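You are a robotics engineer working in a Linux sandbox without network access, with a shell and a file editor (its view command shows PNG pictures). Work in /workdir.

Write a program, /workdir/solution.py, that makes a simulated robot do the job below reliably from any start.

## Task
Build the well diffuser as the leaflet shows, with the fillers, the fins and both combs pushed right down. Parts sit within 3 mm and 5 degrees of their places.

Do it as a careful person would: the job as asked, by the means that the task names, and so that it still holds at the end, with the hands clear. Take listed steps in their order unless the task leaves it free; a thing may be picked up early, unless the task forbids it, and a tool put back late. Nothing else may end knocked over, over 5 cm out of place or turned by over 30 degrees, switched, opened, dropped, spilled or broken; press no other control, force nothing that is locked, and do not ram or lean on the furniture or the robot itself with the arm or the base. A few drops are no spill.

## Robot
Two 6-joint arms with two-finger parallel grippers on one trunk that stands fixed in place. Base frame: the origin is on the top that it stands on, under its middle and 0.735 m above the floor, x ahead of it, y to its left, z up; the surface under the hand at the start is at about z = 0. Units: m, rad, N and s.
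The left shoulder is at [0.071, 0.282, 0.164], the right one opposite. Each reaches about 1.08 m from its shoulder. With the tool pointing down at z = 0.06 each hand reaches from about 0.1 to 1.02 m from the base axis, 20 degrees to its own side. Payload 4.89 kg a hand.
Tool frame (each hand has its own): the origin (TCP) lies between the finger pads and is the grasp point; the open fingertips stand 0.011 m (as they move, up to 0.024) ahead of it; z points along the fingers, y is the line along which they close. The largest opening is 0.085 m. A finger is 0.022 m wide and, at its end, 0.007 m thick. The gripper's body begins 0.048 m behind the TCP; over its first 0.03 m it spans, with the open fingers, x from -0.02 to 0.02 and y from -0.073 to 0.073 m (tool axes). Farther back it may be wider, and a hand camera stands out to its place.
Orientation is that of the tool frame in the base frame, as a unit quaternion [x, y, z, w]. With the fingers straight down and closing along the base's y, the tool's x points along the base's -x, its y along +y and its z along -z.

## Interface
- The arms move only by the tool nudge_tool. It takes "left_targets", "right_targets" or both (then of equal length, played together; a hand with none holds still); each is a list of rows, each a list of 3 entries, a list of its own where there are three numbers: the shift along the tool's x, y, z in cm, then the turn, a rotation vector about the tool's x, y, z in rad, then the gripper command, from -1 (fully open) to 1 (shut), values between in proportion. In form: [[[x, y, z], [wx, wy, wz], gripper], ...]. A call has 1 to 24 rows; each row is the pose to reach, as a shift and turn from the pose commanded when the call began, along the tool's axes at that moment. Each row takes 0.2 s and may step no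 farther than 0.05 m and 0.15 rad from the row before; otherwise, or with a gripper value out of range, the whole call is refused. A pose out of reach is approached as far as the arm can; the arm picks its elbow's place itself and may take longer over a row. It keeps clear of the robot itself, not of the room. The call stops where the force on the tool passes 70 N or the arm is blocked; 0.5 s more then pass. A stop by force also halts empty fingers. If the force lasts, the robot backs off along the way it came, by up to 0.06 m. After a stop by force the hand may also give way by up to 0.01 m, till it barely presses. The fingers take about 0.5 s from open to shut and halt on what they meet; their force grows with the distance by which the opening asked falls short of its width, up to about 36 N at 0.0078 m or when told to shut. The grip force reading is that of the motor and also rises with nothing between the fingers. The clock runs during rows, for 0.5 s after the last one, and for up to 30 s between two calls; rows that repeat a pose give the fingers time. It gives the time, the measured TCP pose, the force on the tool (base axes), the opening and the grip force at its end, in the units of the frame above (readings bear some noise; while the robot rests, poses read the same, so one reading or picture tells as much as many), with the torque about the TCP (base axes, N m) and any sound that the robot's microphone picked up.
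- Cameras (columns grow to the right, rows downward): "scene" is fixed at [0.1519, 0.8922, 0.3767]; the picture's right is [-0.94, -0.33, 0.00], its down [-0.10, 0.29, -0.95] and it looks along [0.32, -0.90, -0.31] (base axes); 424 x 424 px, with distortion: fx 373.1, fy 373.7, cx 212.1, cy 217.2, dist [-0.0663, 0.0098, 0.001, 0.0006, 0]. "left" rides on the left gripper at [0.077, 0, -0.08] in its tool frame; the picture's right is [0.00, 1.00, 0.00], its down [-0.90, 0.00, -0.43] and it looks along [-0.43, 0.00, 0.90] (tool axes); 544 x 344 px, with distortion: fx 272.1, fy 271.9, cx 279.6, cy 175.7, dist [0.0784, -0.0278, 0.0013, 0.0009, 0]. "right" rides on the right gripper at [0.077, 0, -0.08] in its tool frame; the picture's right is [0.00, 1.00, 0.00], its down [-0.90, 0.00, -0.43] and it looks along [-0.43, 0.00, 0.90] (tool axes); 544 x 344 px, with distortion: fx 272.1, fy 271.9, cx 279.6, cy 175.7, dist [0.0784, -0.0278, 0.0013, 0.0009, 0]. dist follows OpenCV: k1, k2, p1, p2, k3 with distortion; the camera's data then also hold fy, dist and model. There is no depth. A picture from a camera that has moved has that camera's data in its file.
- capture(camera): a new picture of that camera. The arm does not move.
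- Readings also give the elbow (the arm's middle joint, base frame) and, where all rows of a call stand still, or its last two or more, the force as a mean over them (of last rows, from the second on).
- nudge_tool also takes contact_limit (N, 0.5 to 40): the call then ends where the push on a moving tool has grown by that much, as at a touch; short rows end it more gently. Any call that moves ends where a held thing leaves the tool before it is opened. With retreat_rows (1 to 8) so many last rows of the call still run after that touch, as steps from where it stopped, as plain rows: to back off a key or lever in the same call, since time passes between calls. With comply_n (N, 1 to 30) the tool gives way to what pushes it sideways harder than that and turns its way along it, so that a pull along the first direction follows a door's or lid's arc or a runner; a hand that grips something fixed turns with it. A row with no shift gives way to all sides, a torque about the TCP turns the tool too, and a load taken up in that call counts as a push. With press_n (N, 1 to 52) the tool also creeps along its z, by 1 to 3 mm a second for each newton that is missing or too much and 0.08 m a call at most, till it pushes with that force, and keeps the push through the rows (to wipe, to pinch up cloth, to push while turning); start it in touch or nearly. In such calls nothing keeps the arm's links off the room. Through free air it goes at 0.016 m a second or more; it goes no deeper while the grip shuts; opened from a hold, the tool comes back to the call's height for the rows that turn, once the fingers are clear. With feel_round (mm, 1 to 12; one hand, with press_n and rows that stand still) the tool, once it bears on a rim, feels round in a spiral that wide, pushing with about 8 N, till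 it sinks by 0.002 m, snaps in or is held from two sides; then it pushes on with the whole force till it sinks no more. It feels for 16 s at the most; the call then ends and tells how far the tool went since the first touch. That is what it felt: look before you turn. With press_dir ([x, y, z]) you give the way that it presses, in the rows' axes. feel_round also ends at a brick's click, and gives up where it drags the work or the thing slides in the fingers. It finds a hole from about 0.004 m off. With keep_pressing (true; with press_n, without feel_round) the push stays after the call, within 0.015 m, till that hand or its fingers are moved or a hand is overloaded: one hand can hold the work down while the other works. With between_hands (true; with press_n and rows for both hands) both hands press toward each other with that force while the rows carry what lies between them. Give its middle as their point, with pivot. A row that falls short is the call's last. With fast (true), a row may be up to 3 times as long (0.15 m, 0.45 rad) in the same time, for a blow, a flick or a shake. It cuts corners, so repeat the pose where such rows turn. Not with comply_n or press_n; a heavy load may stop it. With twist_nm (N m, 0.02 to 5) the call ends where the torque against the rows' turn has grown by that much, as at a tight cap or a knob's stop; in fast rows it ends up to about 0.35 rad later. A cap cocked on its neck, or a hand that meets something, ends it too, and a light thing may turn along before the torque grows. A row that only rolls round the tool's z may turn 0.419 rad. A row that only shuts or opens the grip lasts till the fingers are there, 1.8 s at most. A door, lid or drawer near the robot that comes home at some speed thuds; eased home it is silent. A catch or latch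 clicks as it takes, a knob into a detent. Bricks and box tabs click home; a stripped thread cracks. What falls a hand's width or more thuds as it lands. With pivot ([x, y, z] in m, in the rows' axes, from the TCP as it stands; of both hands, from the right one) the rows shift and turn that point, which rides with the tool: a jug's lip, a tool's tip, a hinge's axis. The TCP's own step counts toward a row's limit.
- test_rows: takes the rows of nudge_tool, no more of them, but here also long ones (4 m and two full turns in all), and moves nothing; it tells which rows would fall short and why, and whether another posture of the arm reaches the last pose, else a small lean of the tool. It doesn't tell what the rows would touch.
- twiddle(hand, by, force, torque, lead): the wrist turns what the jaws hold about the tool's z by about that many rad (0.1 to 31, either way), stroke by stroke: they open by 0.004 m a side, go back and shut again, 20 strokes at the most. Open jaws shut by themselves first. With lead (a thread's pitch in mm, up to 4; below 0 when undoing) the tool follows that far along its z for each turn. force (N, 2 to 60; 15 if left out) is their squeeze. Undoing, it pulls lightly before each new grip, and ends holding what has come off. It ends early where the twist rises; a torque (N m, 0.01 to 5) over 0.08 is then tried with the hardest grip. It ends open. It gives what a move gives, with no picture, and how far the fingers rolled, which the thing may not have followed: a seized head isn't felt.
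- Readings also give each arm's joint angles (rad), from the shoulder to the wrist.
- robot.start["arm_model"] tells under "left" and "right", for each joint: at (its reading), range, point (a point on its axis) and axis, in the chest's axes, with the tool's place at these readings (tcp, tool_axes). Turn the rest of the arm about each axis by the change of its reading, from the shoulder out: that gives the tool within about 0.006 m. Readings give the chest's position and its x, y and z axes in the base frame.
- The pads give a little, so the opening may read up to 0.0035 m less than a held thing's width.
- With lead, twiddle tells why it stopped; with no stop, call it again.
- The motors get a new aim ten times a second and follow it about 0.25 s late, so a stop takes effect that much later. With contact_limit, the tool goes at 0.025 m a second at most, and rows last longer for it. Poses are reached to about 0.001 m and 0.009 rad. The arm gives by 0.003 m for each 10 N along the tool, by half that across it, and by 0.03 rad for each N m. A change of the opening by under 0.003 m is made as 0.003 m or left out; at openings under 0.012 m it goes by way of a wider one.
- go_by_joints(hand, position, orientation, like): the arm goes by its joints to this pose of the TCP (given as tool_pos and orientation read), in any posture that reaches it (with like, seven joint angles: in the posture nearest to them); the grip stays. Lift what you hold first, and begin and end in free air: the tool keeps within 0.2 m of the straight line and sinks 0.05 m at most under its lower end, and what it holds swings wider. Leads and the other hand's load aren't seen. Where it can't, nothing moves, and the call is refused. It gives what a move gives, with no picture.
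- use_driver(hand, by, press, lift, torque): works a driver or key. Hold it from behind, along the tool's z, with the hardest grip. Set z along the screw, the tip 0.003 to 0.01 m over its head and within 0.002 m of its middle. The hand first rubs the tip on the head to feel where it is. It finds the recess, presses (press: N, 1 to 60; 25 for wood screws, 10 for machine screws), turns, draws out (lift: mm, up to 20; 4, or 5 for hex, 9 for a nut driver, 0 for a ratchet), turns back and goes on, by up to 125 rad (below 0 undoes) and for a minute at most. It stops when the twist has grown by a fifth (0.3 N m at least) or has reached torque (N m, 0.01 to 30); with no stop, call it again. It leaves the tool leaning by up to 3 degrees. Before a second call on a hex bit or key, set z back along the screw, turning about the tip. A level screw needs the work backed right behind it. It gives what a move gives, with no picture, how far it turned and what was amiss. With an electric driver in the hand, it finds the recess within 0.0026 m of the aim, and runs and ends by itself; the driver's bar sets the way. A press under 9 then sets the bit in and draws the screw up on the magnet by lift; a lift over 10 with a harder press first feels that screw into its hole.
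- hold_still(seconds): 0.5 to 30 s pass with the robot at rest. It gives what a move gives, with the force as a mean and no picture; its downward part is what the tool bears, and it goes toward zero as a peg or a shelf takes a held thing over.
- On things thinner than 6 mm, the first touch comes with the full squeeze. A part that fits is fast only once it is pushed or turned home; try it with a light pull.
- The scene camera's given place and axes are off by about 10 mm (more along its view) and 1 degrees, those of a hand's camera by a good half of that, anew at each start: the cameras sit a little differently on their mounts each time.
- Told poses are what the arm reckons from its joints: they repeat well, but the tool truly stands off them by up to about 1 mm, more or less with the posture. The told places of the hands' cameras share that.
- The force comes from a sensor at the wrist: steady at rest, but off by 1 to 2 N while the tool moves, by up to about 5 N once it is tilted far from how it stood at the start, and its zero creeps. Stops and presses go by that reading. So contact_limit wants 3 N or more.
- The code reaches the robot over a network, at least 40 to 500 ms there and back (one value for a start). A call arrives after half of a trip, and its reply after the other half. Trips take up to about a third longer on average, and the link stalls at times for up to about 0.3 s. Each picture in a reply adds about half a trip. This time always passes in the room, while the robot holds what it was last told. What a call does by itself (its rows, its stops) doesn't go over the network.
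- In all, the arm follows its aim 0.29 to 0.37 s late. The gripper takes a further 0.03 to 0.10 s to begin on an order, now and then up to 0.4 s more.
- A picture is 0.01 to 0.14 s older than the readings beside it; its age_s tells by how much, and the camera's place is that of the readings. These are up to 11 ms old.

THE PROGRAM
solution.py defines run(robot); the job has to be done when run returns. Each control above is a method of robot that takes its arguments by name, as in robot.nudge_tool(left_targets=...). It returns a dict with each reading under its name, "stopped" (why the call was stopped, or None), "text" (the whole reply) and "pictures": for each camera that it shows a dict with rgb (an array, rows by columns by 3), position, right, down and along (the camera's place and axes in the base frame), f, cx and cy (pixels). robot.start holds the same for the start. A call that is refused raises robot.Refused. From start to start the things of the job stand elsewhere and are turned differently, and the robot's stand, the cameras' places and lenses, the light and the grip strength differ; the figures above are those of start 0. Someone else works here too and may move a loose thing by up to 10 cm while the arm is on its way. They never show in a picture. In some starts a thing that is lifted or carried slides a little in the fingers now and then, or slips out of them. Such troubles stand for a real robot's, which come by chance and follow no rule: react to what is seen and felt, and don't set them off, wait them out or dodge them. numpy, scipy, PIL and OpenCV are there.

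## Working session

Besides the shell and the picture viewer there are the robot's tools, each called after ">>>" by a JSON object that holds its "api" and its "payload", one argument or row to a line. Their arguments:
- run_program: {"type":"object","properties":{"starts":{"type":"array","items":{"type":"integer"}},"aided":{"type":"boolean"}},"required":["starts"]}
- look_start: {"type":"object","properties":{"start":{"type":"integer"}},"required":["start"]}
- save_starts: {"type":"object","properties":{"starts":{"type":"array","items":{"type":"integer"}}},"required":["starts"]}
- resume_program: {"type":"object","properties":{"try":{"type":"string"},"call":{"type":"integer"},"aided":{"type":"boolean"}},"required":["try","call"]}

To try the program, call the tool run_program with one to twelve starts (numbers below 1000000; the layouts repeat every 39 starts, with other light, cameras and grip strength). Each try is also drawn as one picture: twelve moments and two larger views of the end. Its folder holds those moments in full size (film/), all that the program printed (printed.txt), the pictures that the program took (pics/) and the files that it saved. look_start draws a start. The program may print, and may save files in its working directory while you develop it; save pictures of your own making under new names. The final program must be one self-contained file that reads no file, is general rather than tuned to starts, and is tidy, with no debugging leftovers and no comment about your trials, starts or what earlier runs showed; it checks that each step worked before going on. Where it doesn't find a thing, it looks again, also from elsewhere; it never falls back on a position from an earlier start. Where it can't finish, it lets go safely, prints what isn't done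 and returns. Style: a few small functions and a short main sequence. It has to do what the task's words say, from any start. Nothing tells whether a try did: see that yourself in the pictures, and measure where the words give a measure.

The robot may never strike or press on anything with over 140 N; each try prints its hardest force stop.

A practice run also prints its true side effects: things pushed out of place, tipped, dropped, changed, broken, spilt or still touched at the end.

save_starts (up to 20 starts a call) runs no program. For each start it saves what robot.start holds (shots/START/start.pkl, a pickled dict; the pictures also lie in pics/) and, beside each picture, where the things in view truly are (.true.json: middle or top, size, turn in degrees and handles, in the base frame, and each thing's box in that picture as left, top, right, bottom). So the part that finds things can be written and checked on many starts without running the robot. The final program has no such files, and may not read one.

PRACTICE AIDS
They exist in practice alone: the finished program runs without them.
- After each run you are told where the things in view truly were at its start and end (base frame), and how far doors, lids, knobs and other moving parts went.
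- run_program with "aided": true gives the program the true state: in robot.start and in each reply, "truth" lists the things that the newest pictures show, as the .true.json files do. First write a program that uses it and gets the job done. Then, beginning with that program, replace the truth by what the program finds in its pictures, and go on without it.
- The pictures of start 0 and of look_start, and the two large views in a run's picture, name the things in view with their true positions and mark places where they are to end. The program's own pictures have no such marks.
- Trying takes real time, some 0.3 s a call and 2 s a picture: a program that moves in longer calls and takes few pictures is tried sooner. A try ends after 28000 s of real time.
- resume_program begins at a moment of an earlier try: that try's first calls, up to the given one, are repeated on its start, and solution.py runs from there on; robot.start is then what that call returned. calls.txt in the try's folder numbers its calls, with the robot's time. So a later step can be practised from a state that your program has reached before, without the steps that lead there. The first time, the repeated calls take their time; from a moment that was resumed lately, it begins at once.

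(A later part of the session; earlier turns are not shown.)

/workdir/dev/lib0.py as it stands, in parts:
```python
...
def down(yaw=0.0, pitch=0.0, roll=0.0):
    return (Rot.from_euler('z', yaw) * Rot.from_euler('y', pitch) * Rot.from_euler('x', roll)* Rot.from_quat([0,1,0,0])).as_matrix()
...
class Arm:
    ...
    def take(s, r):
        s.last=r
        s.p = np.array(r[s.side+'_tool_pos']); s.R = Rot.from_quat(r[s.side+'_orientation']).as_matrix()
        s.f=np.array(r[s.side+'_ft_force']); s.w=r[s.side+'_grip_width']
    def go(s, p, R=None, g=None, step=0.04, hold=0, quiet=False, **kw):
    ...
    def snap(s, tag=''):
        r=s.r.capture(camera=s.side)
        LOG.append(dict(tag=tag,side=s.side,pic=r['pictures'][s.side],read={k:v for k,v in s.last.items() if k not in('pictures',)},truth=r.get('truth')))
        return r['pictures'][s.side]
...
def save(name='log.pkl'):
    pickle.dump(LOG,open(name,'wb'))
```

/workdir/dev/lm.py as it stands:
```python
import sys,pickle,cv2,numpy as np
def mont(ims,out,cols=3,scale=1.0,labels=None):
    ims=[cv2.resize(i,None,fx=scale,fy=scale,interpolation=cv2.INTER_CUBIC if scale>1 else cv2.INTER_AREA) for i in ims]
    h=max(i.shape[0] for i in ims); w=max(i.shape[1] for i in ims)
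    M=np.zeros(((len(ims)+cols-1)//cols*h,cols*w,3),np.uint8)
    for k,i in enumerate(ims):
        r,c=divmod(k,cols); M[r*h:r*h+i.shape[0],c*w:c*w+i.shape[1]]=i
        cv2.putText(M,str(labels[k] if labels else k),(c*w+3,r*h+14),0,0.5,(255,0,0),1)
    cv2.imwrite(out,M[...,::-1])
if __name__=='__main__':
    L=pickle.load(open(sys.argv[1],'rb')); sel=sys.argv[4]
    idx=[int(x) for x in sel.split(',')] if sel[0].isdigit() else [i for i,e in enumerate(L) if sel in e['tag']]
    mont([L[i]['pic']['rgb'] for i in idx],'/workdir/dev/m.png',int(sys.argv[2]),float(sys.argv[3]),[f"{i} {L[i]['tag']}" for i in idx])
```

View /workdir/dev/m.png

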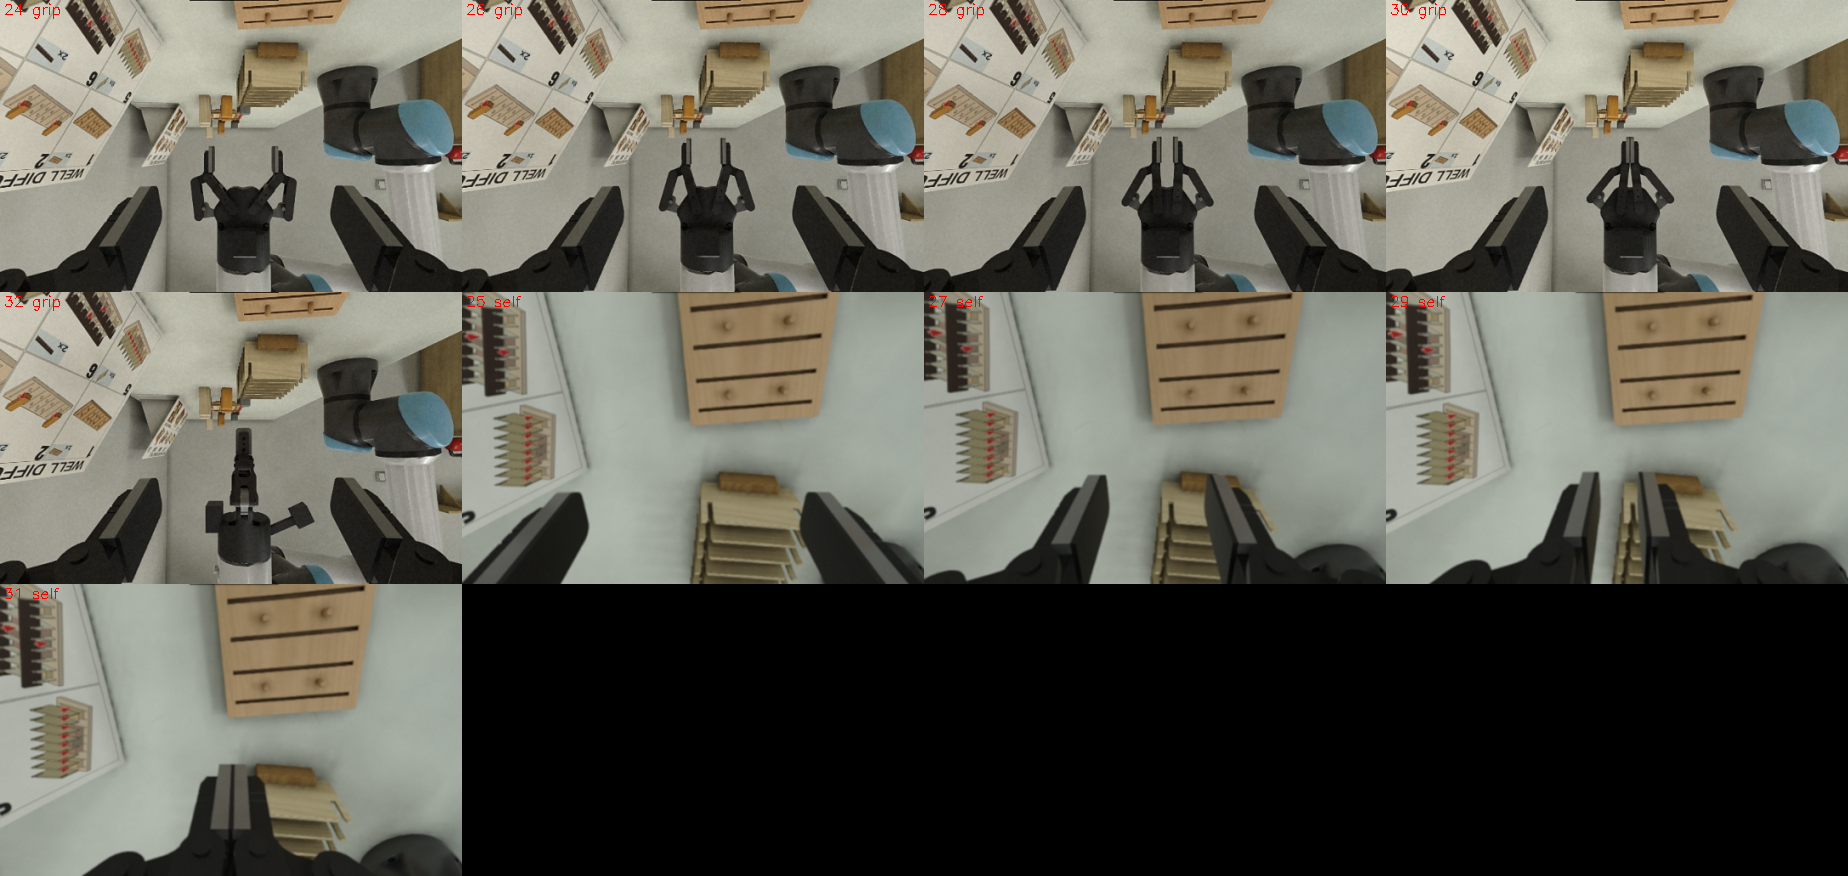

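```bash
cd /workdir; cat > dev/cal1.py <<'E'
import pickle,cv2,sys,numpy as np
from scipy.spatial.transform import Rotation as Rot
from scipy.optimize import least_squares
from scipy.ndimage import map_coordinates
from lm import mont
np.set_printoptions(precision=3,suppress=True,linewidth=200)
L=pickle.load(open(sys.argv[1],'rb'))
a=np.radians(25.5); MR=np.array([[0,1,0],[-np.cos(a),0,-np.sin(a)],[-np.sin(a),0,np.cos(a)]]).T; MP=np.array([0.077,0,-0.08])
for e in L[:24]:
    p=e['pic']; C=np.array([p['right'],p['down'],p['along']]).T; R=C@MR.T; t=p['position']-R@MP
    s=e['side']
    print(s,(t-e['read'][s+'_tool_pos'])*1e3, Rot.from_matrix(R@Rot.from_quat(e['read'][s+'_orientation']).as_matrix().T).as_rotvec()*1e3,p['age_s'])
def proj(p,X,c):
    C=np.array([p['right'],p['down'],p['along']]).T
    q=((X-p['position'])@C-c[:3])@Rot.from_rotvec(c[3:6]).as_matrix()
    x,y=q[:,0]/q[:,2],q[:,1]/q[:,2]; k1,k2,p1,p2,k3=p['dist']; k1=k1+c[9]; r=x*x+y*y; g=1+k1*r+k2*r*r
    return np.c_[p['f']*(1+c[6])*(x*g+2*p1*x*y+p2*(r+2*x*x))+p['cx']+c[7]*100, p['fy']*(1+c[6])*(y*g+p1*(r+2*y*y)+2*p2*x*y)+p['cy']+c[8]*100]
B=[t for t in L[0]['truth'] if 'board' in t['name']][0]
def model(g):
    T,pitch,w,l=g; P=[];N=[]
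    for k in range(8):
        x=(k-3.5)*pitch
        for s in(-1,1):
            for y in np.linspace(-.058,.058,16): P.append([x+s*w/2,y,T]);N.append([s,0,0])
            for d in (-.0005,0,0.0005): P.append([x+d,s*l/2,T]);N.append([0,s,0])
    return np.array(P),np.array(N,float)
def world(b,P,N):
    R=Rot.from_euler('z',b[2]).as_matrix(); return P@R.T+[b[0],b[1],0],N@R.T
def measure(e,X,N,c,rng):
    p=e['pic']; im=cv2.GaussianBlur((p['rgb'][...,0]/255.).astype(np.float32),(0,0),0.7)
    u=proj(p,X,c); T=np.cross(N,[0,0,1]); t=proj(p,X+T*1e-3,c)-u; n=np.c_[t[:,1],-t[:,0]]; n/=np.linalg.norm(n,axis=1)[:,None]
    n*=np.sign(((proj(p,X+N*1e-3,c)-u)*n).sum(1))[:,None]
    s=np.arange(-rng,rng+.01,.25); pts=u[:,None]+s[None,:,None]*n[:,None]
    g=lambda q:map_coordinates(im,[q[...,1],q[...,0]],order=3,mode='nearest')
    G=g(pts+.5*n[:,None])-g(pts-.5*n[:,None]); k=G.argmax(1); ok=(k>0)&(k<len(s)-1)&(G.max(1)>.04)&(u>3).all(1)&(u[:,0]<540)&(u[:,1]<340)
    ok&=~((u[:,1]>205)&((u[:,0]<200)|(u[:,0]>375)))
    k=np.clip(k,1,len(s)-2); i=np.arange(len(k)); a,b,d=G[i,k-1],G[i,k],G[i,k+1]
    off=s[k]+.25*.5*(a-d)/(a-2*b+d-1e-9)
    return u+off[:,None]*n,n,ok
for side in('right','left'):
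  V=[e for e in L if e['tag']=='board' and e['side']==side]
  x=np.r_[B['centre'][:2],np.radians(B['yaw']),.018,.034,.005,.132,np.zeros(10)]
  for it,(rng,free) in enumerate([(14,[7,8,9,10,11,12]),(10,[7,8,9,10,11,12]),(6,[0,1,2,4,7,8,9,10,11,12]),(3,range(13)),(2,range(13)),(2,range(17)),(2,range(17))]):
    free=list(free)
    M=[measure(e,*world(x[:3],*model(x[3:7])),x[7:],rng) for e in V]
    def res(z,split=False):
        y=x.copy(); y[free]=z; X,_=world(y[:3],*model(y[3:7]))
        r=[((proj(e['pic'],X,y[7:])-m[0])*m[1]).sum(1)[m[2]] for e,m in zip(V,M)]
        return r if split else np.concatenate(r)
    r=least_squares(res,x[free],loss='cauchy',f_scale=rng/4,x_scale=.01); x[free]=r.x
    if it>3: print(side,x*1e3,'med',np.median(abs(r.fun)),len(r.fun))
  ims=[]
  for e,m in zip(V,M):
    X,_=world(x[:3],*model(x[3:7]))
    def r1(b): return ((proj(e['pic'],world(b,*model(x[3:7]))[0]+[0,0,b[3]],x[7:])-m[0])*m[1]).sum(1)[m[2]]
    r=least_squares(r1,np.r_[x[:3],0],loss='cauchy',f_scale=.5,x_scale=.01); print('   ',(r.x-np.r_[x[:3],0])*1e3,np.median(abs(r.fun)).round(3))
    im=e['pic']['rgb'].copy()
    for u in proj(e['pic'],X,x[7:]): cv2.circle(im,tuple(np.round(u).astype(int)),0,(0,255,0))
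    ims.append(im)
  mont(ims,f'/workdir/dev/m_{side}.png',4,.85)
E
cd dev; python3 cal1.py ../runs/006_start7/log.pkl
```

```text
right [-0.137  0.026 -0.543] [1.648 0.818 0.132] 0.021
right [-0.348 -0.135 -0.546] [0.069 0.914 0.421] 0.035
right [-0.451 -0.024 -0.638] [ 0.696  0.136 -0.072] 0.026
right [-0.065  0.014 -0.983] [1.077 0.877 1.41 ] 0.028
right [-0.215 -0.182 -0.531] [-0.462 -1.279 -1.756] 0.015
right [-0.383 -0.055 -0.425] [ 0.917  1.643 -0.5  ] 0.03
right [-0.391 -0.217 -0.697] [0.84  0.188 1.597] 0.044
right [-0.248 -0.106 -0.744] [0.655 1.35  2.51 ] 0.039
right [-0.228 -0.152 -0.753] [ 0.808  1.097 -1.382] 0.031
right [-0.048 -0.044 -0.843] [0.158 0.432 2.768] 0.024
right [-0.3   -0.42  -0.724] [ 0.404 -0.356  1.901] 0.036
right [-0.2   -0.184 -0.584] [ 1.639  0.79  -0.169] 0.017
left [-0.001 -0.398  0.796] [ 0.053 -0.314 -0.231] 0.014
left [ 0.061 -0.375  0.601] [ 1.316 -0.154 -1.818] 0.038
left [ 0.193 -0.725  0.213] [0.576 0.349 0.269] 0.042
left [ 0.519 -0.43   0.516] [1.246 1.713 0.548] 0.021
left [ 0.043 -0.325  0.717] [ 0.749  0.161 -1.461] 0.037
left [-0.004 -0.622  0.55 ] [-0.211  0.511 -0.769] 0.039
left [ 0.01  -0.544  0.51 ] [-0.905  1.712 -1.304] 0.02
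left [ 0.282 -0.51   0.298] [-0.04   1.126  0.031] 0.025
left [-0.032 -0.73   0.558] [ 2.21   0.739 -0.905] 0.041
left [ 0.21  -0.622  0.455] [-0.239 -0.394  0.545] 0.02
left [-0.183 -0.282  0.531] [1.009 1.119 0.986] 0.026
left [ 0.189 -0.347  0.591] [ 2.719 -0.063  1.047] 0.013
right [ 290.62    -5.54  1637.345   17.235   34.038    4.679  130.95    -3.073    5.67    -1.257    0.464   -5.49    10.676    0.       0.       0.       0.   ] med 0.10908277478139117 3311
right [ 290.621   -5.542 1637.541   17.244   34.051    4.68   131.004   -3.118    5.715   -1.284    0.431   -5.84    10.48    -0.412   -1.773    0.353    0.152] med 0.10769620014938196 3312
right [ 290.621   -5.542 1637.542   17.243   34.051    4.68   131.004   -3.117    5.717   -1.289    0.424   -5.846   10.48    -0.398   -1.777    0.387    0.186] med 0.10776302248092937 3311
    [-0.026  0.067 -0.141  0.239] 0.091
    [ 0.003  0.006 -0.124  0.142] 0.073
    [0.207 0.191 0.407 0.085] 0.115
    [ 0.068  0.054 -0.44  -0.218] 0.083
    [-0.046 -0.04  -0.163  0.006] 0.045
    [0.162 0.04  0.472 0.12 ] 0.079
    [-0.114  0.003 -0.298 -0.073] 0.082
    [-0.178 -0.068  0.745 -0.067] 0.096
    [ 0.266 -0.088 -0.071  0.03 ] 0.096
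    [ 0.018 -0.065  0.064 -0.197] 0.051
    [-0.238 -0.045  0.364 -0.057] 0.086
    [ 0.122  0.051 -0.514  0.025] 0.089
left [ 291.738   -5.955 1645.037   18.59    34.039    4.213  130.524    1.961    4.663   21.982   11.065    5.209   -3.077    0.       0.       0.       0.   ] med 0.13784728923591905 3210
left [ 291.731   -5.955 1644.9     18.613   34.071    4.215  130.654    1.971    4.602   22.004   11.506    5.314   -2.973   -0.693    0.521   -2.681   -1.072] med 0.13772018683197956 3210
left [ 291.73    -5.955 1644.898   18.613   34.07     4.215  130.649    1.971    4.602   22.006   11.511    5.322   -2.975   -0.665    0.548   -2.662   -1.031] med 0.1378872612908973 3210
    [-0.038  0.138 -0.111  0.201] 0.119
    [ 0.022 -0.027  0.002  0.091] 0.108
    [ 0.069  0.005  0.461 -0.087] 0.084
    [-0.076  0.087 -0.25  -0.017] 0.078
    [ 0.103  0.112 -0.076  0.121] 0.075
    [ 0.008 -0.053 -0.038  0.066] 0.089
    [-0.171 -0.082  0.061  0.007] 0.12
    [-0.006  0.075  0.324 -0.293] 0.118
    [-0.002 -0.033 -0.391  0.408] 0.152
    [-0.043 -0.114  0.286 -0.122] 0.094
    [-0.146  0.001 -0.094 -0.119] 0.118
    [ 0.187  0.107 -0.507  0.136] 0.112
```

```bash
cd /workdir; cat >> dev/lib0.py <<'E'
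def gcmd(w): return float(np.clip(1-2*w/0.085,-1,1))
def rel(A,d=(0,0,0),w=(0,0,0),n=1,hold=0,g=None,**kw):
    g=A.g if g is None else g
    d=A.R.T@np.array(d,float); w=A.R.T@np.array(w,float)
    rows=[[list(d*100*k/n),list(w*k/n),g] for k in list(range(1,n+1))+[n]*hold]
    t0=A.last['time']
    A.take(A.r.nudge_tool(**{A.side+'_targets':rows},**kw)); A.g=g
    print('  rel',(A.R@d*1e3).round(1),'-> p',(A.p*1e3).round(1),'F',A.f,'T',A.last[A.side+'_torque'],'w',A.w,A.last[A.side+'_grasp_force'],'dt',round(A.last['time']-t0,1),A.last['stopped'] or '',[l for l in A.last['text'].split('\n') if not l.startswith(('left','right','time','chest'))])
def fine(A,p,R,n=2):
    A.go(p,R,hold=1)
    for i in range(n): A.go(p,R,hold=1)
E
cat dev/lib0.py - > solution.py <<'E'
def run(robot):
    L, R = Arm(robot,'left'), Arm(robot,'right')
    T=robot.start['truth']
    R.go([0.35,-0.2,0.33],down())
    f=[t for t in T if 'high' in t['name']][0]; c=np.array(f['centre']); Rg=down(np.radians(f['yaw']+90))
    R.go([c[0],c[1],0.12],Rg,gcmd(0.045)); R.snap('above')
    for k in range(3): rel(R)
    for k in range(4): rel(R,(0.0002,0,0),(0,0,0.002))
    for k in range(4): rel(R,(-0.0002,0,0),(0,0,-0.002))
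    fine(R,[c[0],c[1],0.08],Rg,4)
    R.snap('above')
    R.go([c[0],c[1],0.061],Rg); rel(R,g=1,hold=2); R.snap('grasp')
    R.go([c[0],c[1],0.15],Rg); R.snap('held')
    b=np.array([0.29062,-0.00554]); yaw=1.6375-np.pi/2; Rb=down(yaw)
    R.go([b[0],b[1],0.15],Rb)
    fine(R,[b[0],b[1],0.061+0.036],Rb); R.snap('over')
    for k in range(9): rel(R,(0,0,-0.002),hold=2)
    R.snap('down')
    rel(R,(0,0,-0.015),n=5,contact_limit=25); rel(R,hold=2)
    rel(R,hold=6,press_n=35); rel(R,hold=2)
    rel(R,g=gcmd(0.045),hold=2)
    R.go([b[0],b[1],0.15],Rb); R.snap('done')
    R.go([0.35,-0.35,0.3],down())
    f=[t for t in T if 'fin' in t['name']][-1]; c=np.array(f['centre'])+[0.0007,-0.0007,0]; Rg=down(np.radians(f['yaw']))
    L.go([0.33,0.27,0.3],down())
    L.go([c[0],c[1],0.15],Rg,gcmd(0.02)); L.snap('above')
    fine(L,[c[0],c[1],0.11],Rg); L.snap('above')
    L.go([c[0],c[1],0.087],Rg); rel(L,g=1,hold=2); L.snap('grasp')
    L.go([c[0],c[1],0.18],Rg); L.snap('held')
    yaw=1.645-np.pi/2; Rb=down(yaw); b=np.array([0.29174,-0.005955])+0.119*np.array([-np.sin(yaw),np.cos(yaw)])
    L.go([b[0],b[1],0.18],Rb)
    fine(L,[b[0],b[1],0.087+0.014],Rb); L.snap('over')
    for k in range(8): rel(L,(0,0,-0.002),hold=2)
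    L.snap('down')
    rel(L,hold=6,press_n=25); rel(L,hold=2)
    rel(L,g=gcmd(0.02),hold=2)
    L.go([b[0],b[1],0.18],Rb); L.snap('done')
    L.go([0.3,0.3,0.3],down())
    f=[t for t in T if 'comb' in t['name']][0]; c=np.array(f['centre']); Rg=down(np.radians(f['yaw']))
    R.go([c[0],c[1],0.2],Rg,gcmd(0.024)); R.snap('above')
    R.go([c[0],c[1],0.12],Rg); R.snap('above')
    R.go([c[0],c[1],0.08],Rg); rel(R,g=1,hold=2); R.snap('grasp')
    R.go([c[0],c[1],0.18],Rg); R.snap('held')
    R.go([0.33,-0.05,0.25],down(0)); R.snap('held')
    L.go([0.33,0.13,0.22],down(-np.pi/2,-1.1)); L.snap('side')
    R.go([c[0],c[1],0.2],Rg); R.go([c[0],c[1],0.11],Rg); R.go([c[0],c[1],0.08],Rg,contact_limit=10)
    rel(R,g=gcmd(0.02),hold=2); R.go([c[0],c[1],0.2],Rg)
    save()
E
cat > dev/pr.sh <<'E'
#!/bin/bash
# newest run's print
d=$(ls -d /workdir/runs/*/ | tail -1); echo $d; cut -c1-${1:-220} $d/printed.txt
E
chmod +x dev/pr.sh
```

```text
(no output)
```

>>> {"api": "run_program", "payload": {
  "starts": [7],
  "aided": true
}}

```text
start 7: the program ran to its end; ended at 129 s after 98 calls; force stops 0; side effects: none; picture: runs/007_start7/film.png
truly, at the start (base frame, m): grooved backboard middle [0.291, -0.005, 0.016], turned 94.0 degrees; low well filler middle [0.134, -0.13, 0.012], turned -73.0 degrees; low well filler middle [0.226, -0.256, 0.012], turned -105.0 degrees; middling well filler middle [0.257, -0.333, 0.018], turned 91.0 degrees; middling well filler middle [0.475, -0.303, 0.018], turned 176.0 degrees; high well filler middle [0.365, -0.231, 0.024], turned -82.0 degrees; plywood fin middle [0.3, 0.429, 0.045], turned -6.0 degrees; plywood fin middle [0.297, 0.401, 0.045], turned -6.0 degrees; plywood fin middle [0.295, 0.374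, 0.045], turned -6.0 degrees; plywood fin middle [0.292, 0.346, 0.045], turned -6.0 degrees; plywood fin middle [0.289, 0.318, 0.045], turned -6.0 degrees; plywood fin middle [0.287, 0.29, 0.045], turned -6.0 degrees; plywood fin middle [0.284, 0.262, 0.045], turned -6.0 degrees; plywood fin middle [0.281, 0.234, 0.045], turned -6.0 degrees; walnut comb middle [0.368, -0.425, 0.04], turned -21.0 degrees; walnut comb middle [0.355, -0.458, 0.04], turned -21.0 degrees
truly, at the end (base frame, m): grooved backboard middle [0.291, -0.005, 0.016], turned 94.0 degrees; low well filler middle [0.134, -0.13, 0.012], turned -73.0 degrees; low well filler middle [0.226, -0.256, 0.012], turned -105.0 degrees; middling well filler middle [0.257, -0.333, 0.018], turned 91.0 degrees; middling well filler middle [0.475, -0.303, 0.018], turned 176.0 degrees; high well filler middle [0.291, -0.005, 0.042], turned -86.0 degrees; plywood fin middle [0.3, 0.429, 0.045], turned -6.0 degrees; plywood fin middle [0.297, 0.401, 0.045], turned -6.0 degrees; plywood fin middle [0.295, 0.374, 0.045], turned -6.0 degrees; plywood fin middle [0.292, 0.346, 0.045], turned -6.0 degrees; plywood fin middle [0.289, 0.318, 0.045], turned -6.0 degrees; plywood fin middle [0.287, 0.29, 0.045], turned -6.0 degrees; plywood fin middle [0.284, 0.262, 0.045], turned -6.0 degrees; plywood fin middle [0.283, 0.114, 0.045], turned 4.0 degrees; walnut comb middle [0.368, -0.425, 0.04], turned -21.0 degrees; walnut comb middle [0.355, -0.458, 0.04], turned -21.0 degrees
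 -2.] -> p [283.4 111.9  97.7] F [-2.9  0.4 18.9] T [0.08, 0.13, 0.01] w 0.004 19.6 dt 1.5  []
  rel [ 0.  0. -2.] -> p [284.  111.6  96.3] F [-0.5  0.5 19.5] T [0.14, 0.1, -0.01] w 0.004 19.7 dt 1.4  []
  rel [ 0. -0. -2.] -> p [284.  112.1  94.3] F [-0.5  0.6 19.6] T [0.07, 0.08, -0.01] w 0.004 19.9 dt 1.5  []
  rel [-0.  0. -2.] -> p [284.1 111.5  92.5] F [-0.4  1.2 19.5] T [0.14, 0.09, -0.01] w 0.004 20.3 dt 1.5  []
  rel [0. 0. 0.] -> p [284.4 111.6  87. ] F [ 1.   0.7 20.2] T [0.08, 0.01, 0.03] w 0.004 20.3 dt 2.6  []
  rel [0. 0. 0.] -> p [284.3 111.6  87. ] F [ 0.6  0.4 19.8] T [0.11, 0.0, 0.02] w 0.004 20.5 dt 1.4  []
  rel [0. 0. 0.] -> p [284.3 111.6  87.1] F [ 0.  -0.9  0.7] T [0.14, 0.0, 0.03] w 0.02 0.0 dt 2.5  []
left cmd [0.2829 0.1127 0.18  ] err mm [-0.5 -0.3 -7.7] mrad [ 4.  6. -0.] F [ 0.3 -0.8 -0.2] T [0.13, 0.06, -0.01] w 0.02 0.1 
left cmd [0.3 0.3 0.3] err mm [-0.9 -0.1 -0.4] mrad [-2.  2.  4.] F [ 0.  -1.2  0.2] T [0.18, 0.0, -0.02] w 0.02 0.0 
right cmd [ 0.368 -0.425  0.2  ] err mm [-0.2 -0.4 -0.4] mrad [-3.  7. -4.] F [-0.8  0.3  0.3] T [-0.04, -0.1, 0.01] w 0.0237 0.1 
right cmd [ 0.368 -0.425  0.12 ] err mm [ 0.9 -0.5  0.6] mrad [-3. -6. -2.] F [-0.7  0.  -0.1] T [0.01, -0.09, 0.02] w 0.0237 0.2 
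right cmd [ 0.368 -0.425  0.08 ] err mm [-0.3  0.5  0.1] mrad [0. 0. 2.] F [-0.8 -0.2  0.1] T [0.01, -0.1, 0.0] w 0.0237 0.0 
  rel [0. 0. 0.] -> p [ 367.5 -424.4   80. ] F [-0.6 -0.2  0.4] T [0.04, -0.06, 0.0] w 0.0061 23.2 dt 1.7  []
right cmd [ 0.368 -0.425  0.18 ] err mm [-0.2 -0.3 -0.1] mrad [0. 0. 2.] F [-0.4 -0.1 -0.7] T [0.01, -0.06, -0.01] w 0.0061 23.2 
right cmd [ 0.33 -0.05  0.25] err mm [ 0.4  0.  -0.1] mrad [-2. -4.  2.] F [-0.5  0.4 -0.4] T [-0.03, -0.08, -0.01] w 0.0061 22.7 
left cmd [0.33 0.13 0.22] err mm [0.3 1.  0.1] mrad [ 4. -6. -1.] F [-2.3 -0.4 -1.3] T [-0.09, -0.13, 0.37] w 0.02 0.1 
right cmd [ 0.368 -0.425  0.2  ] err mm [-1.5 -0.3 -1. ] mrad [ 4. -1. -4.] F [-0.8  0.3 -0.2] T [-0.06, -0.11, -0.01] w 0.0061 23.3 
right cmd [ 0.368 -0.425  0.11 ] err mm [-0.2  0.4  0.4] mrad [ 2.  2. -4.] F [-1.2  0.  -0.4] T [0.0, -0.17, 0.01] w 0.0061 23.4 
right cmd [ 0.368 -0.425  0.08 ] err mm [-0.1  0.5  0.1] mrad [-7.  3.  5.] F [-0.4  0.6 -1.1] T [-0.05, -0.07, -0.01] w 0.0061 23.4 
  rel [0. 0. 0.] -> p [ 367.9 -424.5   80.1] F [-0.5  0.6 -0.2] T [-0.07, -0.07, 0.0] w 0.02 0.0 dt 1.7  []
right cmd [ 0.368 -0.425  0.2  ] err mm [ 0.3 -0.9 -0.9] mrad [ 2. -0. -4.] F [-0.6 -0.6 -0.4] T [0.09, -0.06, -0.01] w 0.02 0.1
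```

```bash
cd /workdir; dev/pr.sh | head -66; python3 dev/lm.py runs/007_start7/log.pkl 4 0.85 0,2,3,4,5,6,7,8,9,10,11,12,13,14,15,16,17,18,19
```

```text
/workdir/runs/007_start7/
right cmd [ 0.35 -0.2   0.33] err mm [ 0.6 -0.4 -0.3] mrad [ 0. -2.  0.] F [-0.2  0.4 -0.3] T [-0.05, -0.02, 0.0] w 0.0851 0.1 
right cmd [ 0.365 -0.231  0.12 ] err mm [-1.   0.5  0.4] mrad [-2.  2. -4.] F [-0.3 -0.3  0.2] T [0.05, -0.05, 0.01] w 0.0451 0.0 
  rel [0. 0. 0.] -> p [ 363.9 -230.7  120.6] F [-0.2 -0.2  0.3] T [0.04, -0.03, 0.01] w 0.0451 0.0 dt 1.4  []
  rel [0. 0. 0.] -> p [ 363.9 -230.7  120.6] F [-0.5 -0.1  0.4] T [0.01, -0.07, 0.01] w 0.0451 0.0 dt 1.1  []
  rel [0. 0. 0.] -> p [ 363.9 -230.7  120.6] F [-0.2  0.2  0.2] T [-0.03, -0.03, 0.01] w 0.0451 0.0 dt 1.0  []
  rel [ 0.2  0.  -0. ] -> p [ 363.9 -230.7  120.6] F [-0.5 -0.3  0.4] T [0.04, -0.07, 0.01] w 0.0451 0.0 dt 1.1  []
  rel [ 0.2  0.  -0. ] -> p [ 363.9 -230.7  120.5] F [-0.3 -0.2  0. ] T [0.03, -0.04, 0.01] w 0.0451 0.0 dt 1.1  []
  rel [ 0.2 -0.  -0. ] -> p [ 364.9 -230.6  120.4] F [-0.5  0.   0.2] T [0.0, -0.06, 0.0] w 0.0451 0.2 dt 1.0  []
  rel [ 0.2 -0.  -0. ] -> p [ 364.8 -230.6  120.4] F [-0.4  0.   0.2] T [-0.01, -0.05, 0.0] w 0.0451 0.0 dt 1.1  []
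  rel [-0.2  0.   0. ] -> p [ 364.9 -230.6  120.4] F [-0.1 -0.1  0.4] T [0.0, -0.01, 0.0] w 0.0451 0.1 dt 1.0  []
  rel [-0.2  0.   0. ] -> p [ 364.8 -230.6  120.4] F [-0.6 -0.2  0.5] T [0.01, -0.08, 0.0] w 0.0451 0.1 dt 1.1  []
  rel [-0.2  0.   0. ] -> p [ 363.5 -230.4  120.2] F [-0.9  0.   0.9] T [0.0, -0.13, 0.0] w 0.0451 0.0 dt 1.0  []
  rel [-0.2  0.   0. ] -> p [ 363.5 -230.4  120.2] F [-1.  -0.1  0.5] T [0.01, -0.12, 0.0] w 0.0451 0.1 dt 1.1  []
right cmd [ 0.365 -0.231  0.08 ] err mm [0.3 0.3 0.1] mrad [-2. -0. -4.] F [-0.2  0.   0.5] T [0.02, -0.03, 0.0] w 0.0451 0.0 
right cmd [ 0.365 -0.231  0.08 ] err mm [0.3 0.3 0.2] mrad [-2. -0. -4.] F [-0.3 -0.2  0.7] T [0.05, -0.06, 0.01] w 0.0451 0.1 
right cmd [ 0.365 -0.231  0.08 ] err mm [ 0.3 -1.1  0. ] mrad [ 8. -1.  7.] F [ 0.  -0.1  0.1] T [0.02, -0.01, 0.0] w 0.0451 0.1 
right cmd [ 0.365 -0.231  0.08 ] err mm [-0.7  0.  -0.1] mrad [-2. -0. -4.] F [-0.3 -0.1  0.5] T [0.02, -0.05, 0.0] w 0.0451 0.0 
right cmd [ 0.365 -0.231  0.08 ] err mm [0.2 0.  0.1] mrad [-2. -0. -4.] F [0.2 0.2 0.1] T [-0.02, 0.02, 0.0] w 0.0451 0.1 
right cmd [ 0.365 -0.231  0.061] err mm [ 0.1  0.2 -0.1] mrad [-0.  6.  7.] F [-0.3  0.2  0.8] T [-0.02, -0.05, 0.0] w 0.0451 0.0 
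  rel [0. 0. 0.] -> p [ 365.1 -230.7   60.9] F [-0.1  0.4  0.8] T [-0.02, -0.02, -0.01] w 0.0288 24.0 dt 1.7  []
right cmd [ 0.365 -0.231  0.15 ] err mm [-0.6 -0.3  0. ] mrad [-2. -0. -4.] F [-0.5  0.7 -0.8] T [-0.07, -0.05, 0.0] w 0.0288 23.7 
right cmd [ 0.2906 -0.0055  0.15  ] err mm [-0.4  0.1  0.7] mrad [2. 0. 5.] F [-0.4  0.5 -0.7] T [-0.07, -0.06, 0.0] w 0.0288 23.3 
right cmd [ 0.2906 -0.0055  0.097 ] err mm [ 0.6 -0.1 -0.3] mrad [ 4.  0. -5.] F [-0.5  0.2 -0.4] T [-0.03, -0.06, 0.0] w 0.0288 23.6 
right cmd [ 0.2906 -0.0055  0.097 ] err mm [0.5 0.1 0.6] mrad [-6.  2. -5.] F [-0.6  0.1 -0.5] T [-0.02, -0.09, -0.01] w 0.0288 23.8 
right cmd [ 0.2906 -0.0055  0.097 ] err mm [-0.6  0.   0.4] mrad [4. 0. 3.] F [-0.4  0.5 -0.6] T [-0.07, -0.07, -0.01] w 0.0288 23.2 
  rel [ 0. -0. -2.] -> p [290.2  -5.6  94.3] F [-0.5  0.4 -0.7] T [-0.06, -0.07, 0.0] w 0.0288 23.4 dt 1.8  []
  rel [ 0. -0. -2.] -> p [290.2  -5.3  93. ] F [-0.6  0.3 -0.9] T [-0.04, -0.09, 0.01] w 0.0288 23.9 dt 1.5  []
  rel [ 0. -0. -2.] -> p [290.4  -5.2  91.1] F [ 0.5 -0.2  1.3] T [-0.02, -0.05, 0.02] w 0.0288 23.8 dt 1.4  []
  rel [ 0. -0. -2.] -> p [290.8  -5.5  88.7] F [ 0.5 -0.4 -0.2] T [-0.06, -0.15, 0.02] w 0.0288 23.4 dt 1.5  []
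  rel [-0.  0. -2.] -> p [290.8  -5.3  86.5] F [ 0.1 -0.1 -0.2] T [-0.01, -0.11, 0.0] w 0.0288 23.4 dt 1.4  []
  rel [ 0. -0. -2.] -> p [290.7  -5.5  85.3] F [-0.2 -0.2 -0.6] T [0.03, -0.08, 0.0] w 0.0288 23.5 dt 1.5  []
  rel [ 0. -0. -2.] -> p [291.   -5.5  83.1] F [-0.2 -0.4 -0.8] T [0.06, -0.07, 0.01] w 0.0288 23.7 dt 1.4  []
  rel [ 0. -0. -2.] -> p [290.8  -5.6  80.6] F [-0.8 -0.4 -0.5] T [0.08, -0.15, 0.01] w 0.0288 23.7 dt 1.5  []
  rel [-0. -0. -2.] -> p [291.   -5.5  79. ] F [-0.3  0.   1.3] T [0.01, -0.1, 0.01] w 0.0288 24.0 dt 1.4  []
  rel [  0.1  -0.  -15. ] -> p [290.9  -5.   72.1] F [-1.1 -4.6 21. ] T [-0.01, -0.06, 0.03] w 0.0285 23.2 dt 2.3  []
  rel [0. 0. 0.] -> p [290.9  -4.9  72.1] F [-0.9 -4.5 20.6] T [0.02, -0.03, 0.04] w 0.0285 23.7 dt 1.4  []
  rel [0. 0. 0.] -> p [291.7  -4.8  55.6] F [-1.5 -0.6 20.4] T [-0.09, -0.09, 0.02] w 0.0285 23.7 dt 2.3  []
  rel [0. 0. 0.] -> p [291.7  -4.8  55.6] F [-1.4 -0.8 20.8] T [-0.06, -0.1, 0.01] w 0.0285 23.6 dt 1.4  []
  rel [0. 0. 0.] -> p [291.6  -4.9  55.6] F [-0.4  0.   0.1] T [0.0, -0.06, 0.0] w 0.0448 0.1 dt 2.1  []
right cmd [ 0.2906 -0.0055  0.15  ] err mm [-0.8 -0.7 -8.1] mrad [0. 0. 3.] F [-0.5  0.  -0.1] T [0.02, -0.07, -0.02] w 0.0448 0.1 
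right cmd [ 0.35 -0.35  0.3 ] err mm [-0.5  0.1 -0.4] mrad [4. 2. 0.] F [-0.5  0.3 -0.3] T [-0.05, -0.06, 0.0] w 0.0448 0.1 
left cmd [0.33 0.27 0.3 ] err mm [-0.1  0.4 -0.4] mrad [ 0. -6.  0.] F [ 0.6  0.1 -0.1] T [0.0, 0.09, 0.01] w 0.0851 0.1 
left cmd [0.2817 0.2333 0.15  ] err mm [-1.1 -0.3  0.8] mrad [-4.  4.  3.] F [-0.3 -0.1  0.5] T [0.02, -0.03, 0.0] w 0.02 0.0 
left cmd [0.2817 0.2333 0.11  ] err mm [-0.5 -0.5 -0.3] mrad [ 6.  4. -5.] F [-0.1 -0.5  0.8] T [0.07, -0.01, 0.01] w 0.02 0.0 
left cmd [0.2817 0.2333 0.11  ] err mm [ 0.5  0.9 -0.1] mrad [-4.  4.  5.] F [ 0.1 -0.6  0.7] T [0.08, 0.01, 0.01] w 0.02 0.0 
left cmd [0.2817 0.2333 0.11  ] err mm [ 0.4 -0.3  0. ] mrad [-4. -8. -5.] F [ 0.6 -0.4  0.1] T [0.04, 0.08, 0.01] w 0.02 0.0 
left cmd [0.2817 0.2333 0.087 ] err mm [-0.4  0.5  0.9] mrad [6. 2. 5.] F [ 0.4 -1.1  0.6] T [0.17, 0.04, 0.02] w 0.02 0.1 
  rel [0. 0. 0.] -> p [281.2 233.8  88. ] F [ 0.4 -0.9  1. ] T [0.16, 0.03, 0.02] w 0.004 20.2 dt 1.7  []
left cmd [0.2817 0.2333 0.18  ] err mm [-0.4 -0.3 -0.9] mrad [ 2.  4. -5.] F [ 0.1 -0.7 -0.7] T [0.11, 0.01, -0.01] w 0.004 20.0 
left cmd [0.2829 0.1127 0.18  ] err mm [0.8 0.3 0.3] mrad [-6.  2. -0.] F [ 0.4 -0.3 -0.2] T [0.04, 0.07, -0.01] w 0.004 20.2 
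left cmd [0.2829 0.1127 0.101 ] err mm [ 0.9 -0.3  0.3] mrad [ 2. -6.  2.] F [ 0.4 -0.8  0.4] T [0.12, 0.04, 0.02] w 0.004 19.9 
left cmd [0.2829 0.1127 0.101 ] err mm [-0.2  0.7  0.3] mrad [ 4.  4. -0.] F [ 0.7 -0.6  0.2] T [0.09, 0.1, 0.01] w 0.004 20.4 
left cmd [0.2829 0.1127 0.101 ] err mm [-0.4 -0.3  0.3] mrad [-6. -6. -0.] F [ 0.  -0.4  0.3] T [0.05, 0.01, 0.0] w 0.004 20.0 
  rel [ 0. -0. -2.] -> p [282.5 112.3  99. ] F [-0.1 -0.4  0.5] T [0.06, -0.01, 0.02] w 0.004 20.1 dt 1.8  []
  rel [-0. -0. -2.] -> p [282.9 112.4  98. ] F [ 0.1 -0.5  3. ] T [0.14, 0.19, 0.0] w 0.004 19.9 dt 1.5  []
  rel [ 0.  0. -2.] -> p [283.  112.1  97.9] F [-0.8 -0.1  8.4] T [0.15, 0.24, 0.0] w 0.004 20.3 dt 1.4  []
  rel [ 0.  0. -2.] -> p [283.1 111.6  98. ] F [-1.7  0.6 13.8] T [0.1, 0.23, 0.0] w 0.004 20.1 dt 1.4  []
  rel [ 0.  0. -2.] -> p [283.4 111.9  97.7] F [-2.9  0.4 18.9] T [0.08, 0.13, 0.01] w 0.004 19.6 dt 1.5  []
  rel [ 0.  0. -2.] -> p [284.  111.6  96.3] F [-0.5  0.5 19.5] T [0.14, 0.1, -0.01] w 0.004 19.7 dt 1.4  []
  rel [ 0. -0. -2.] -> p [284.  112.1  94.3] F [-0.5  0.6 19.6] T [0.07, 0.08, -0.01] w 0.004 19.9 dt 1.5  []
  rel [-0.  0. -2.] -> p [284.1 111.5  92.5] F [-0.4  1.2 19.5] T [0.14, 0.09, -0.01] w 0.004 20.3 dt 1.5  []
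  rel [0. 0. 0.] -> p [284.4 111.6  87. ] F [ 1.   0.7 20.2] T [0.08, 0.01, 0.03] w 0.004 20.3 dt 2.6  []
  rel [0. 0. 0.] -> p [284.3 111.6  87. ] F [ 0.6  0.4 19.8] T [0.11, 0.0, 0.02] w 0.004 20.5 dt 1.4  []
  rel [0. 0. 0.] -> p [284.3 111.6  87.1] F [ 0.  -0.9  0.7] T [0.14, 0.0, 0.03] w 0.02 0.0 dt 2.5  []
left cmd [0.2829 0.1127 0.18  ] err mm [-0.5 -0.3 -7.7] mrad [ 4.  6. -0.] F [ 0.3 -0.8 -0.2] T [0.13, 0.06, -0.01] w 0.02 0.1 
```

View /workdir/dev/m.png

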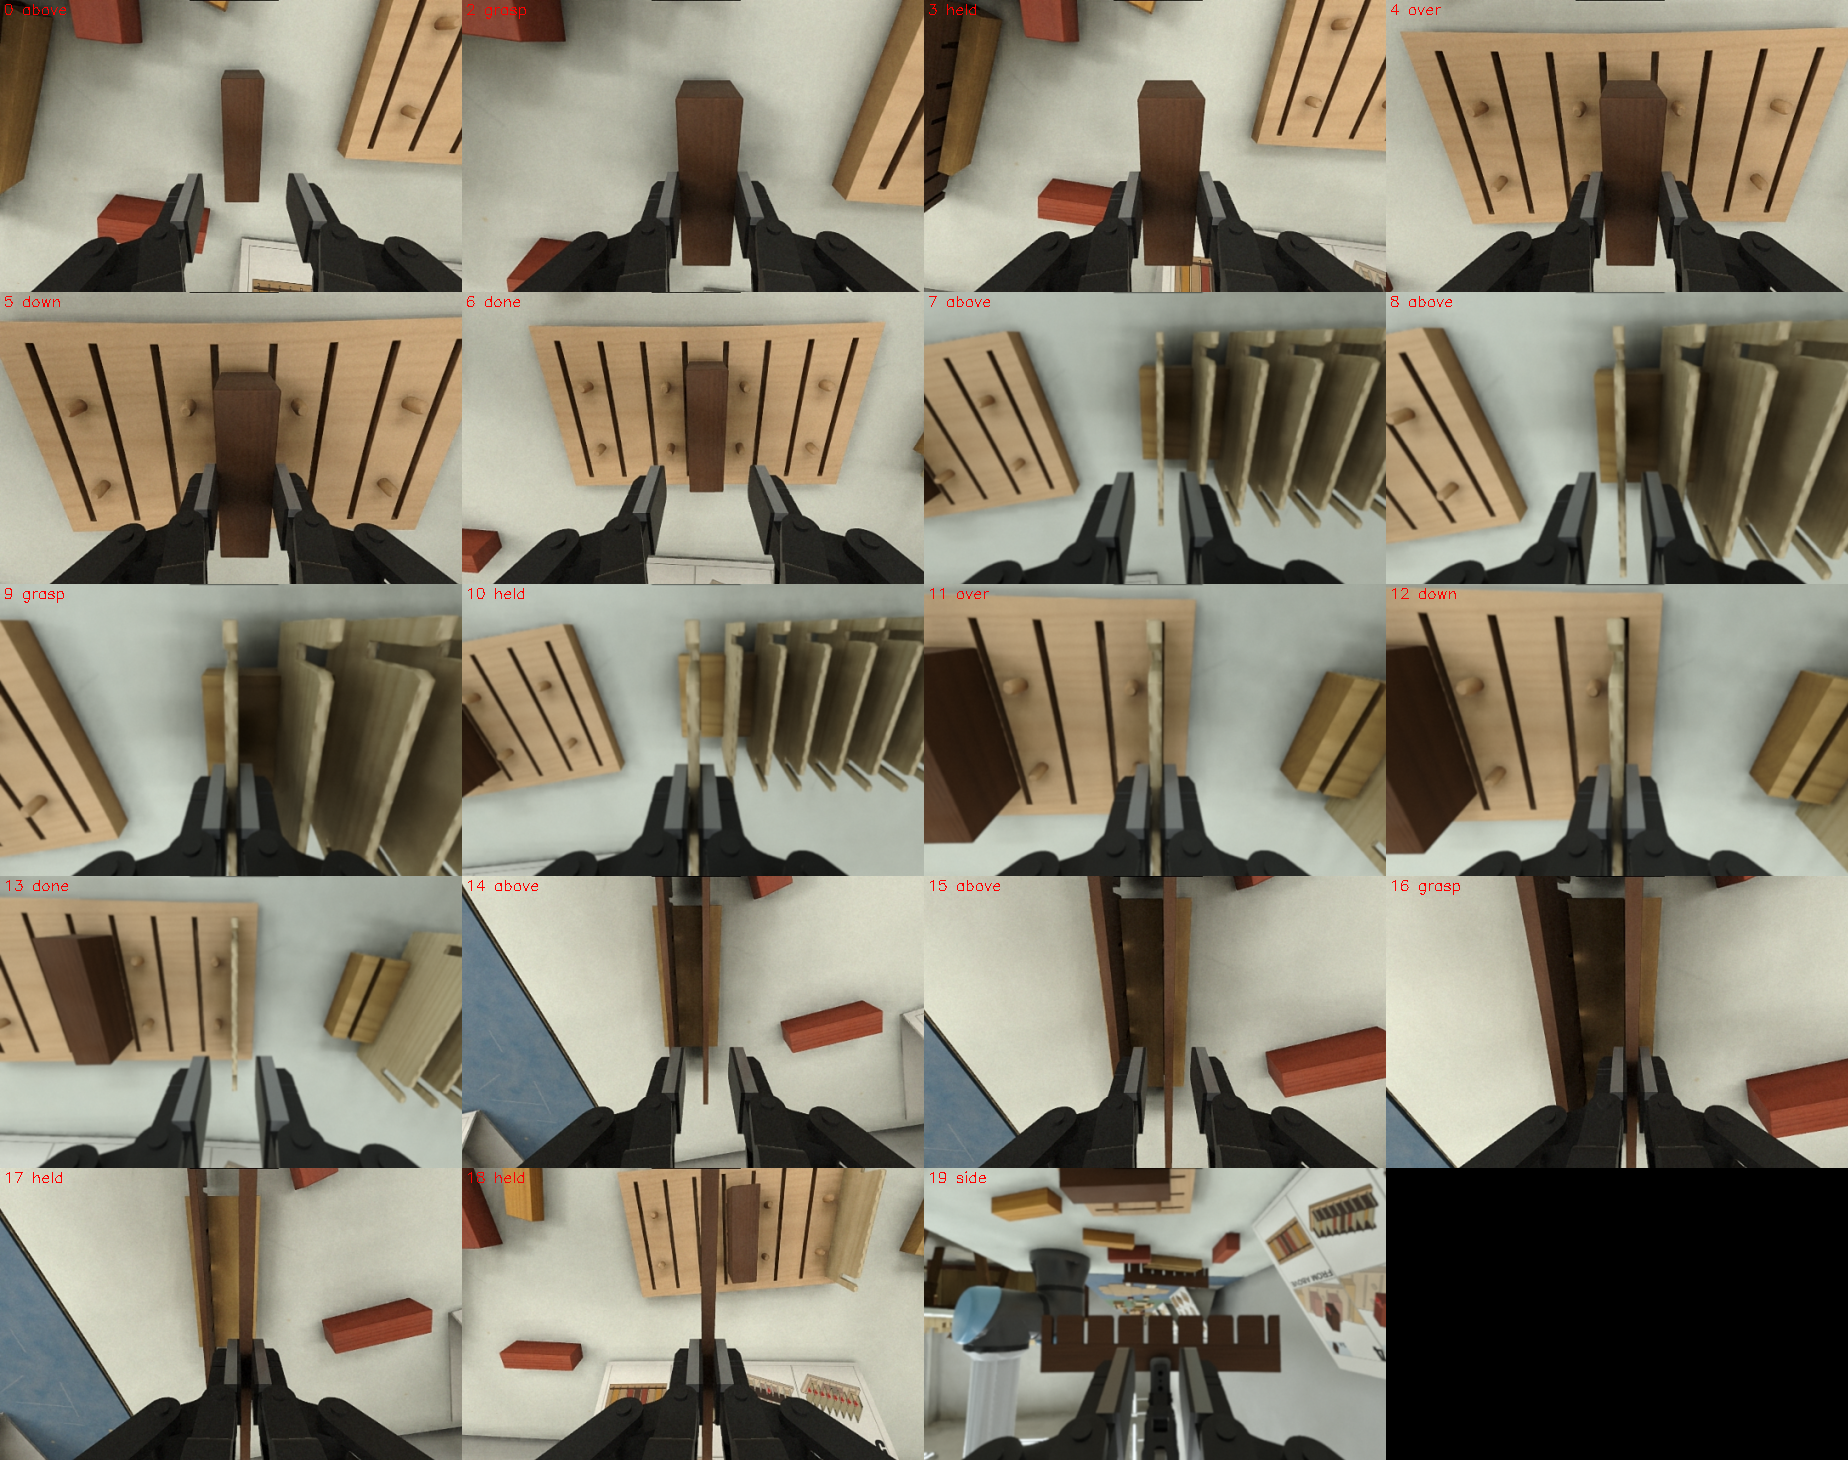

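```bash
cd /workdir; cat dev/lib0.py - > solution.py <<'E'
def run(robot):
    R = Arm(robot,'right')
    R.go([0.33,-0.05,0.2],down(0.5))
    def step(d,w,n=1,hold=0,**kw):
        rows=[[list(np.array(d)*100*k/n),list(np.array(w)*k/n),-1] for k in list(range(1,n+1))+[n]*hold]
        R.take(robot.nudge_tool(right_targets=rows,**kw))
        cp[:]=cp+cR[0]@np.array(d); cR[0]=cR[0]@Rot.from_rotvec(w).as_matrix()
        print('cmd',(R0.T@(cp-p0)*1e3).round(1),(Rot.from_matrix(R0.T@cR[0]).as_rotvec()*1e3).round(0),'got',(R0.T@(R.p-p0)*1e3).round(1),(Rot.from_matrix(R0.T@R.R).as_rotvec()*1e3).round(0),'base',((R.p-p0)*1e3).round(1),(np.array(R.last['right_joint angles'])*1e3).round().astype(int)-q0)
    p0=R.p.copy();R0=R.R.copy();cp=p0.copy();cR=[R0.copy()];q0=(np.array(R.last['right_joint angles'])*1e3).round().astype(int)
    for ax in range(3):
        for k in range(9): step(np.eye(3)[ax]*0.0003,[0,0,0])
    for ax in range(3):
        for k in range(9): step([0,0,0],np.eye(3)[ax]*0.003)
    print('out and back')
    for k in range(4):
        step([0,0,-0.01],[0,0,0]); step([0,0,0.01],[0,0,0])
    for k in range(4):
        step([0.003,0.003,-0.01],[0.03,0.03,0.03]); step([-0.003,-0.003,0.01],[-0.03,-0.03,-0.03])
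    print('contact_limit')
    for k in range(6): step([0.0003,0,0],[0,0,0.003],contact_limit=5)
    print('comply')
    for k in range(6): step([0.0003,0,0],[0,0,0.003],comply_n=10)
    print('fast')
    for k in range(6): step([0.0003,0,0],[0,0,0.003],fast=True)
    print('pivot')
    for k in range(6): step([0.0003,0,0],[0,0,0.003],pivot=[0,0,0.07])
E
```

```text
(no output)
```

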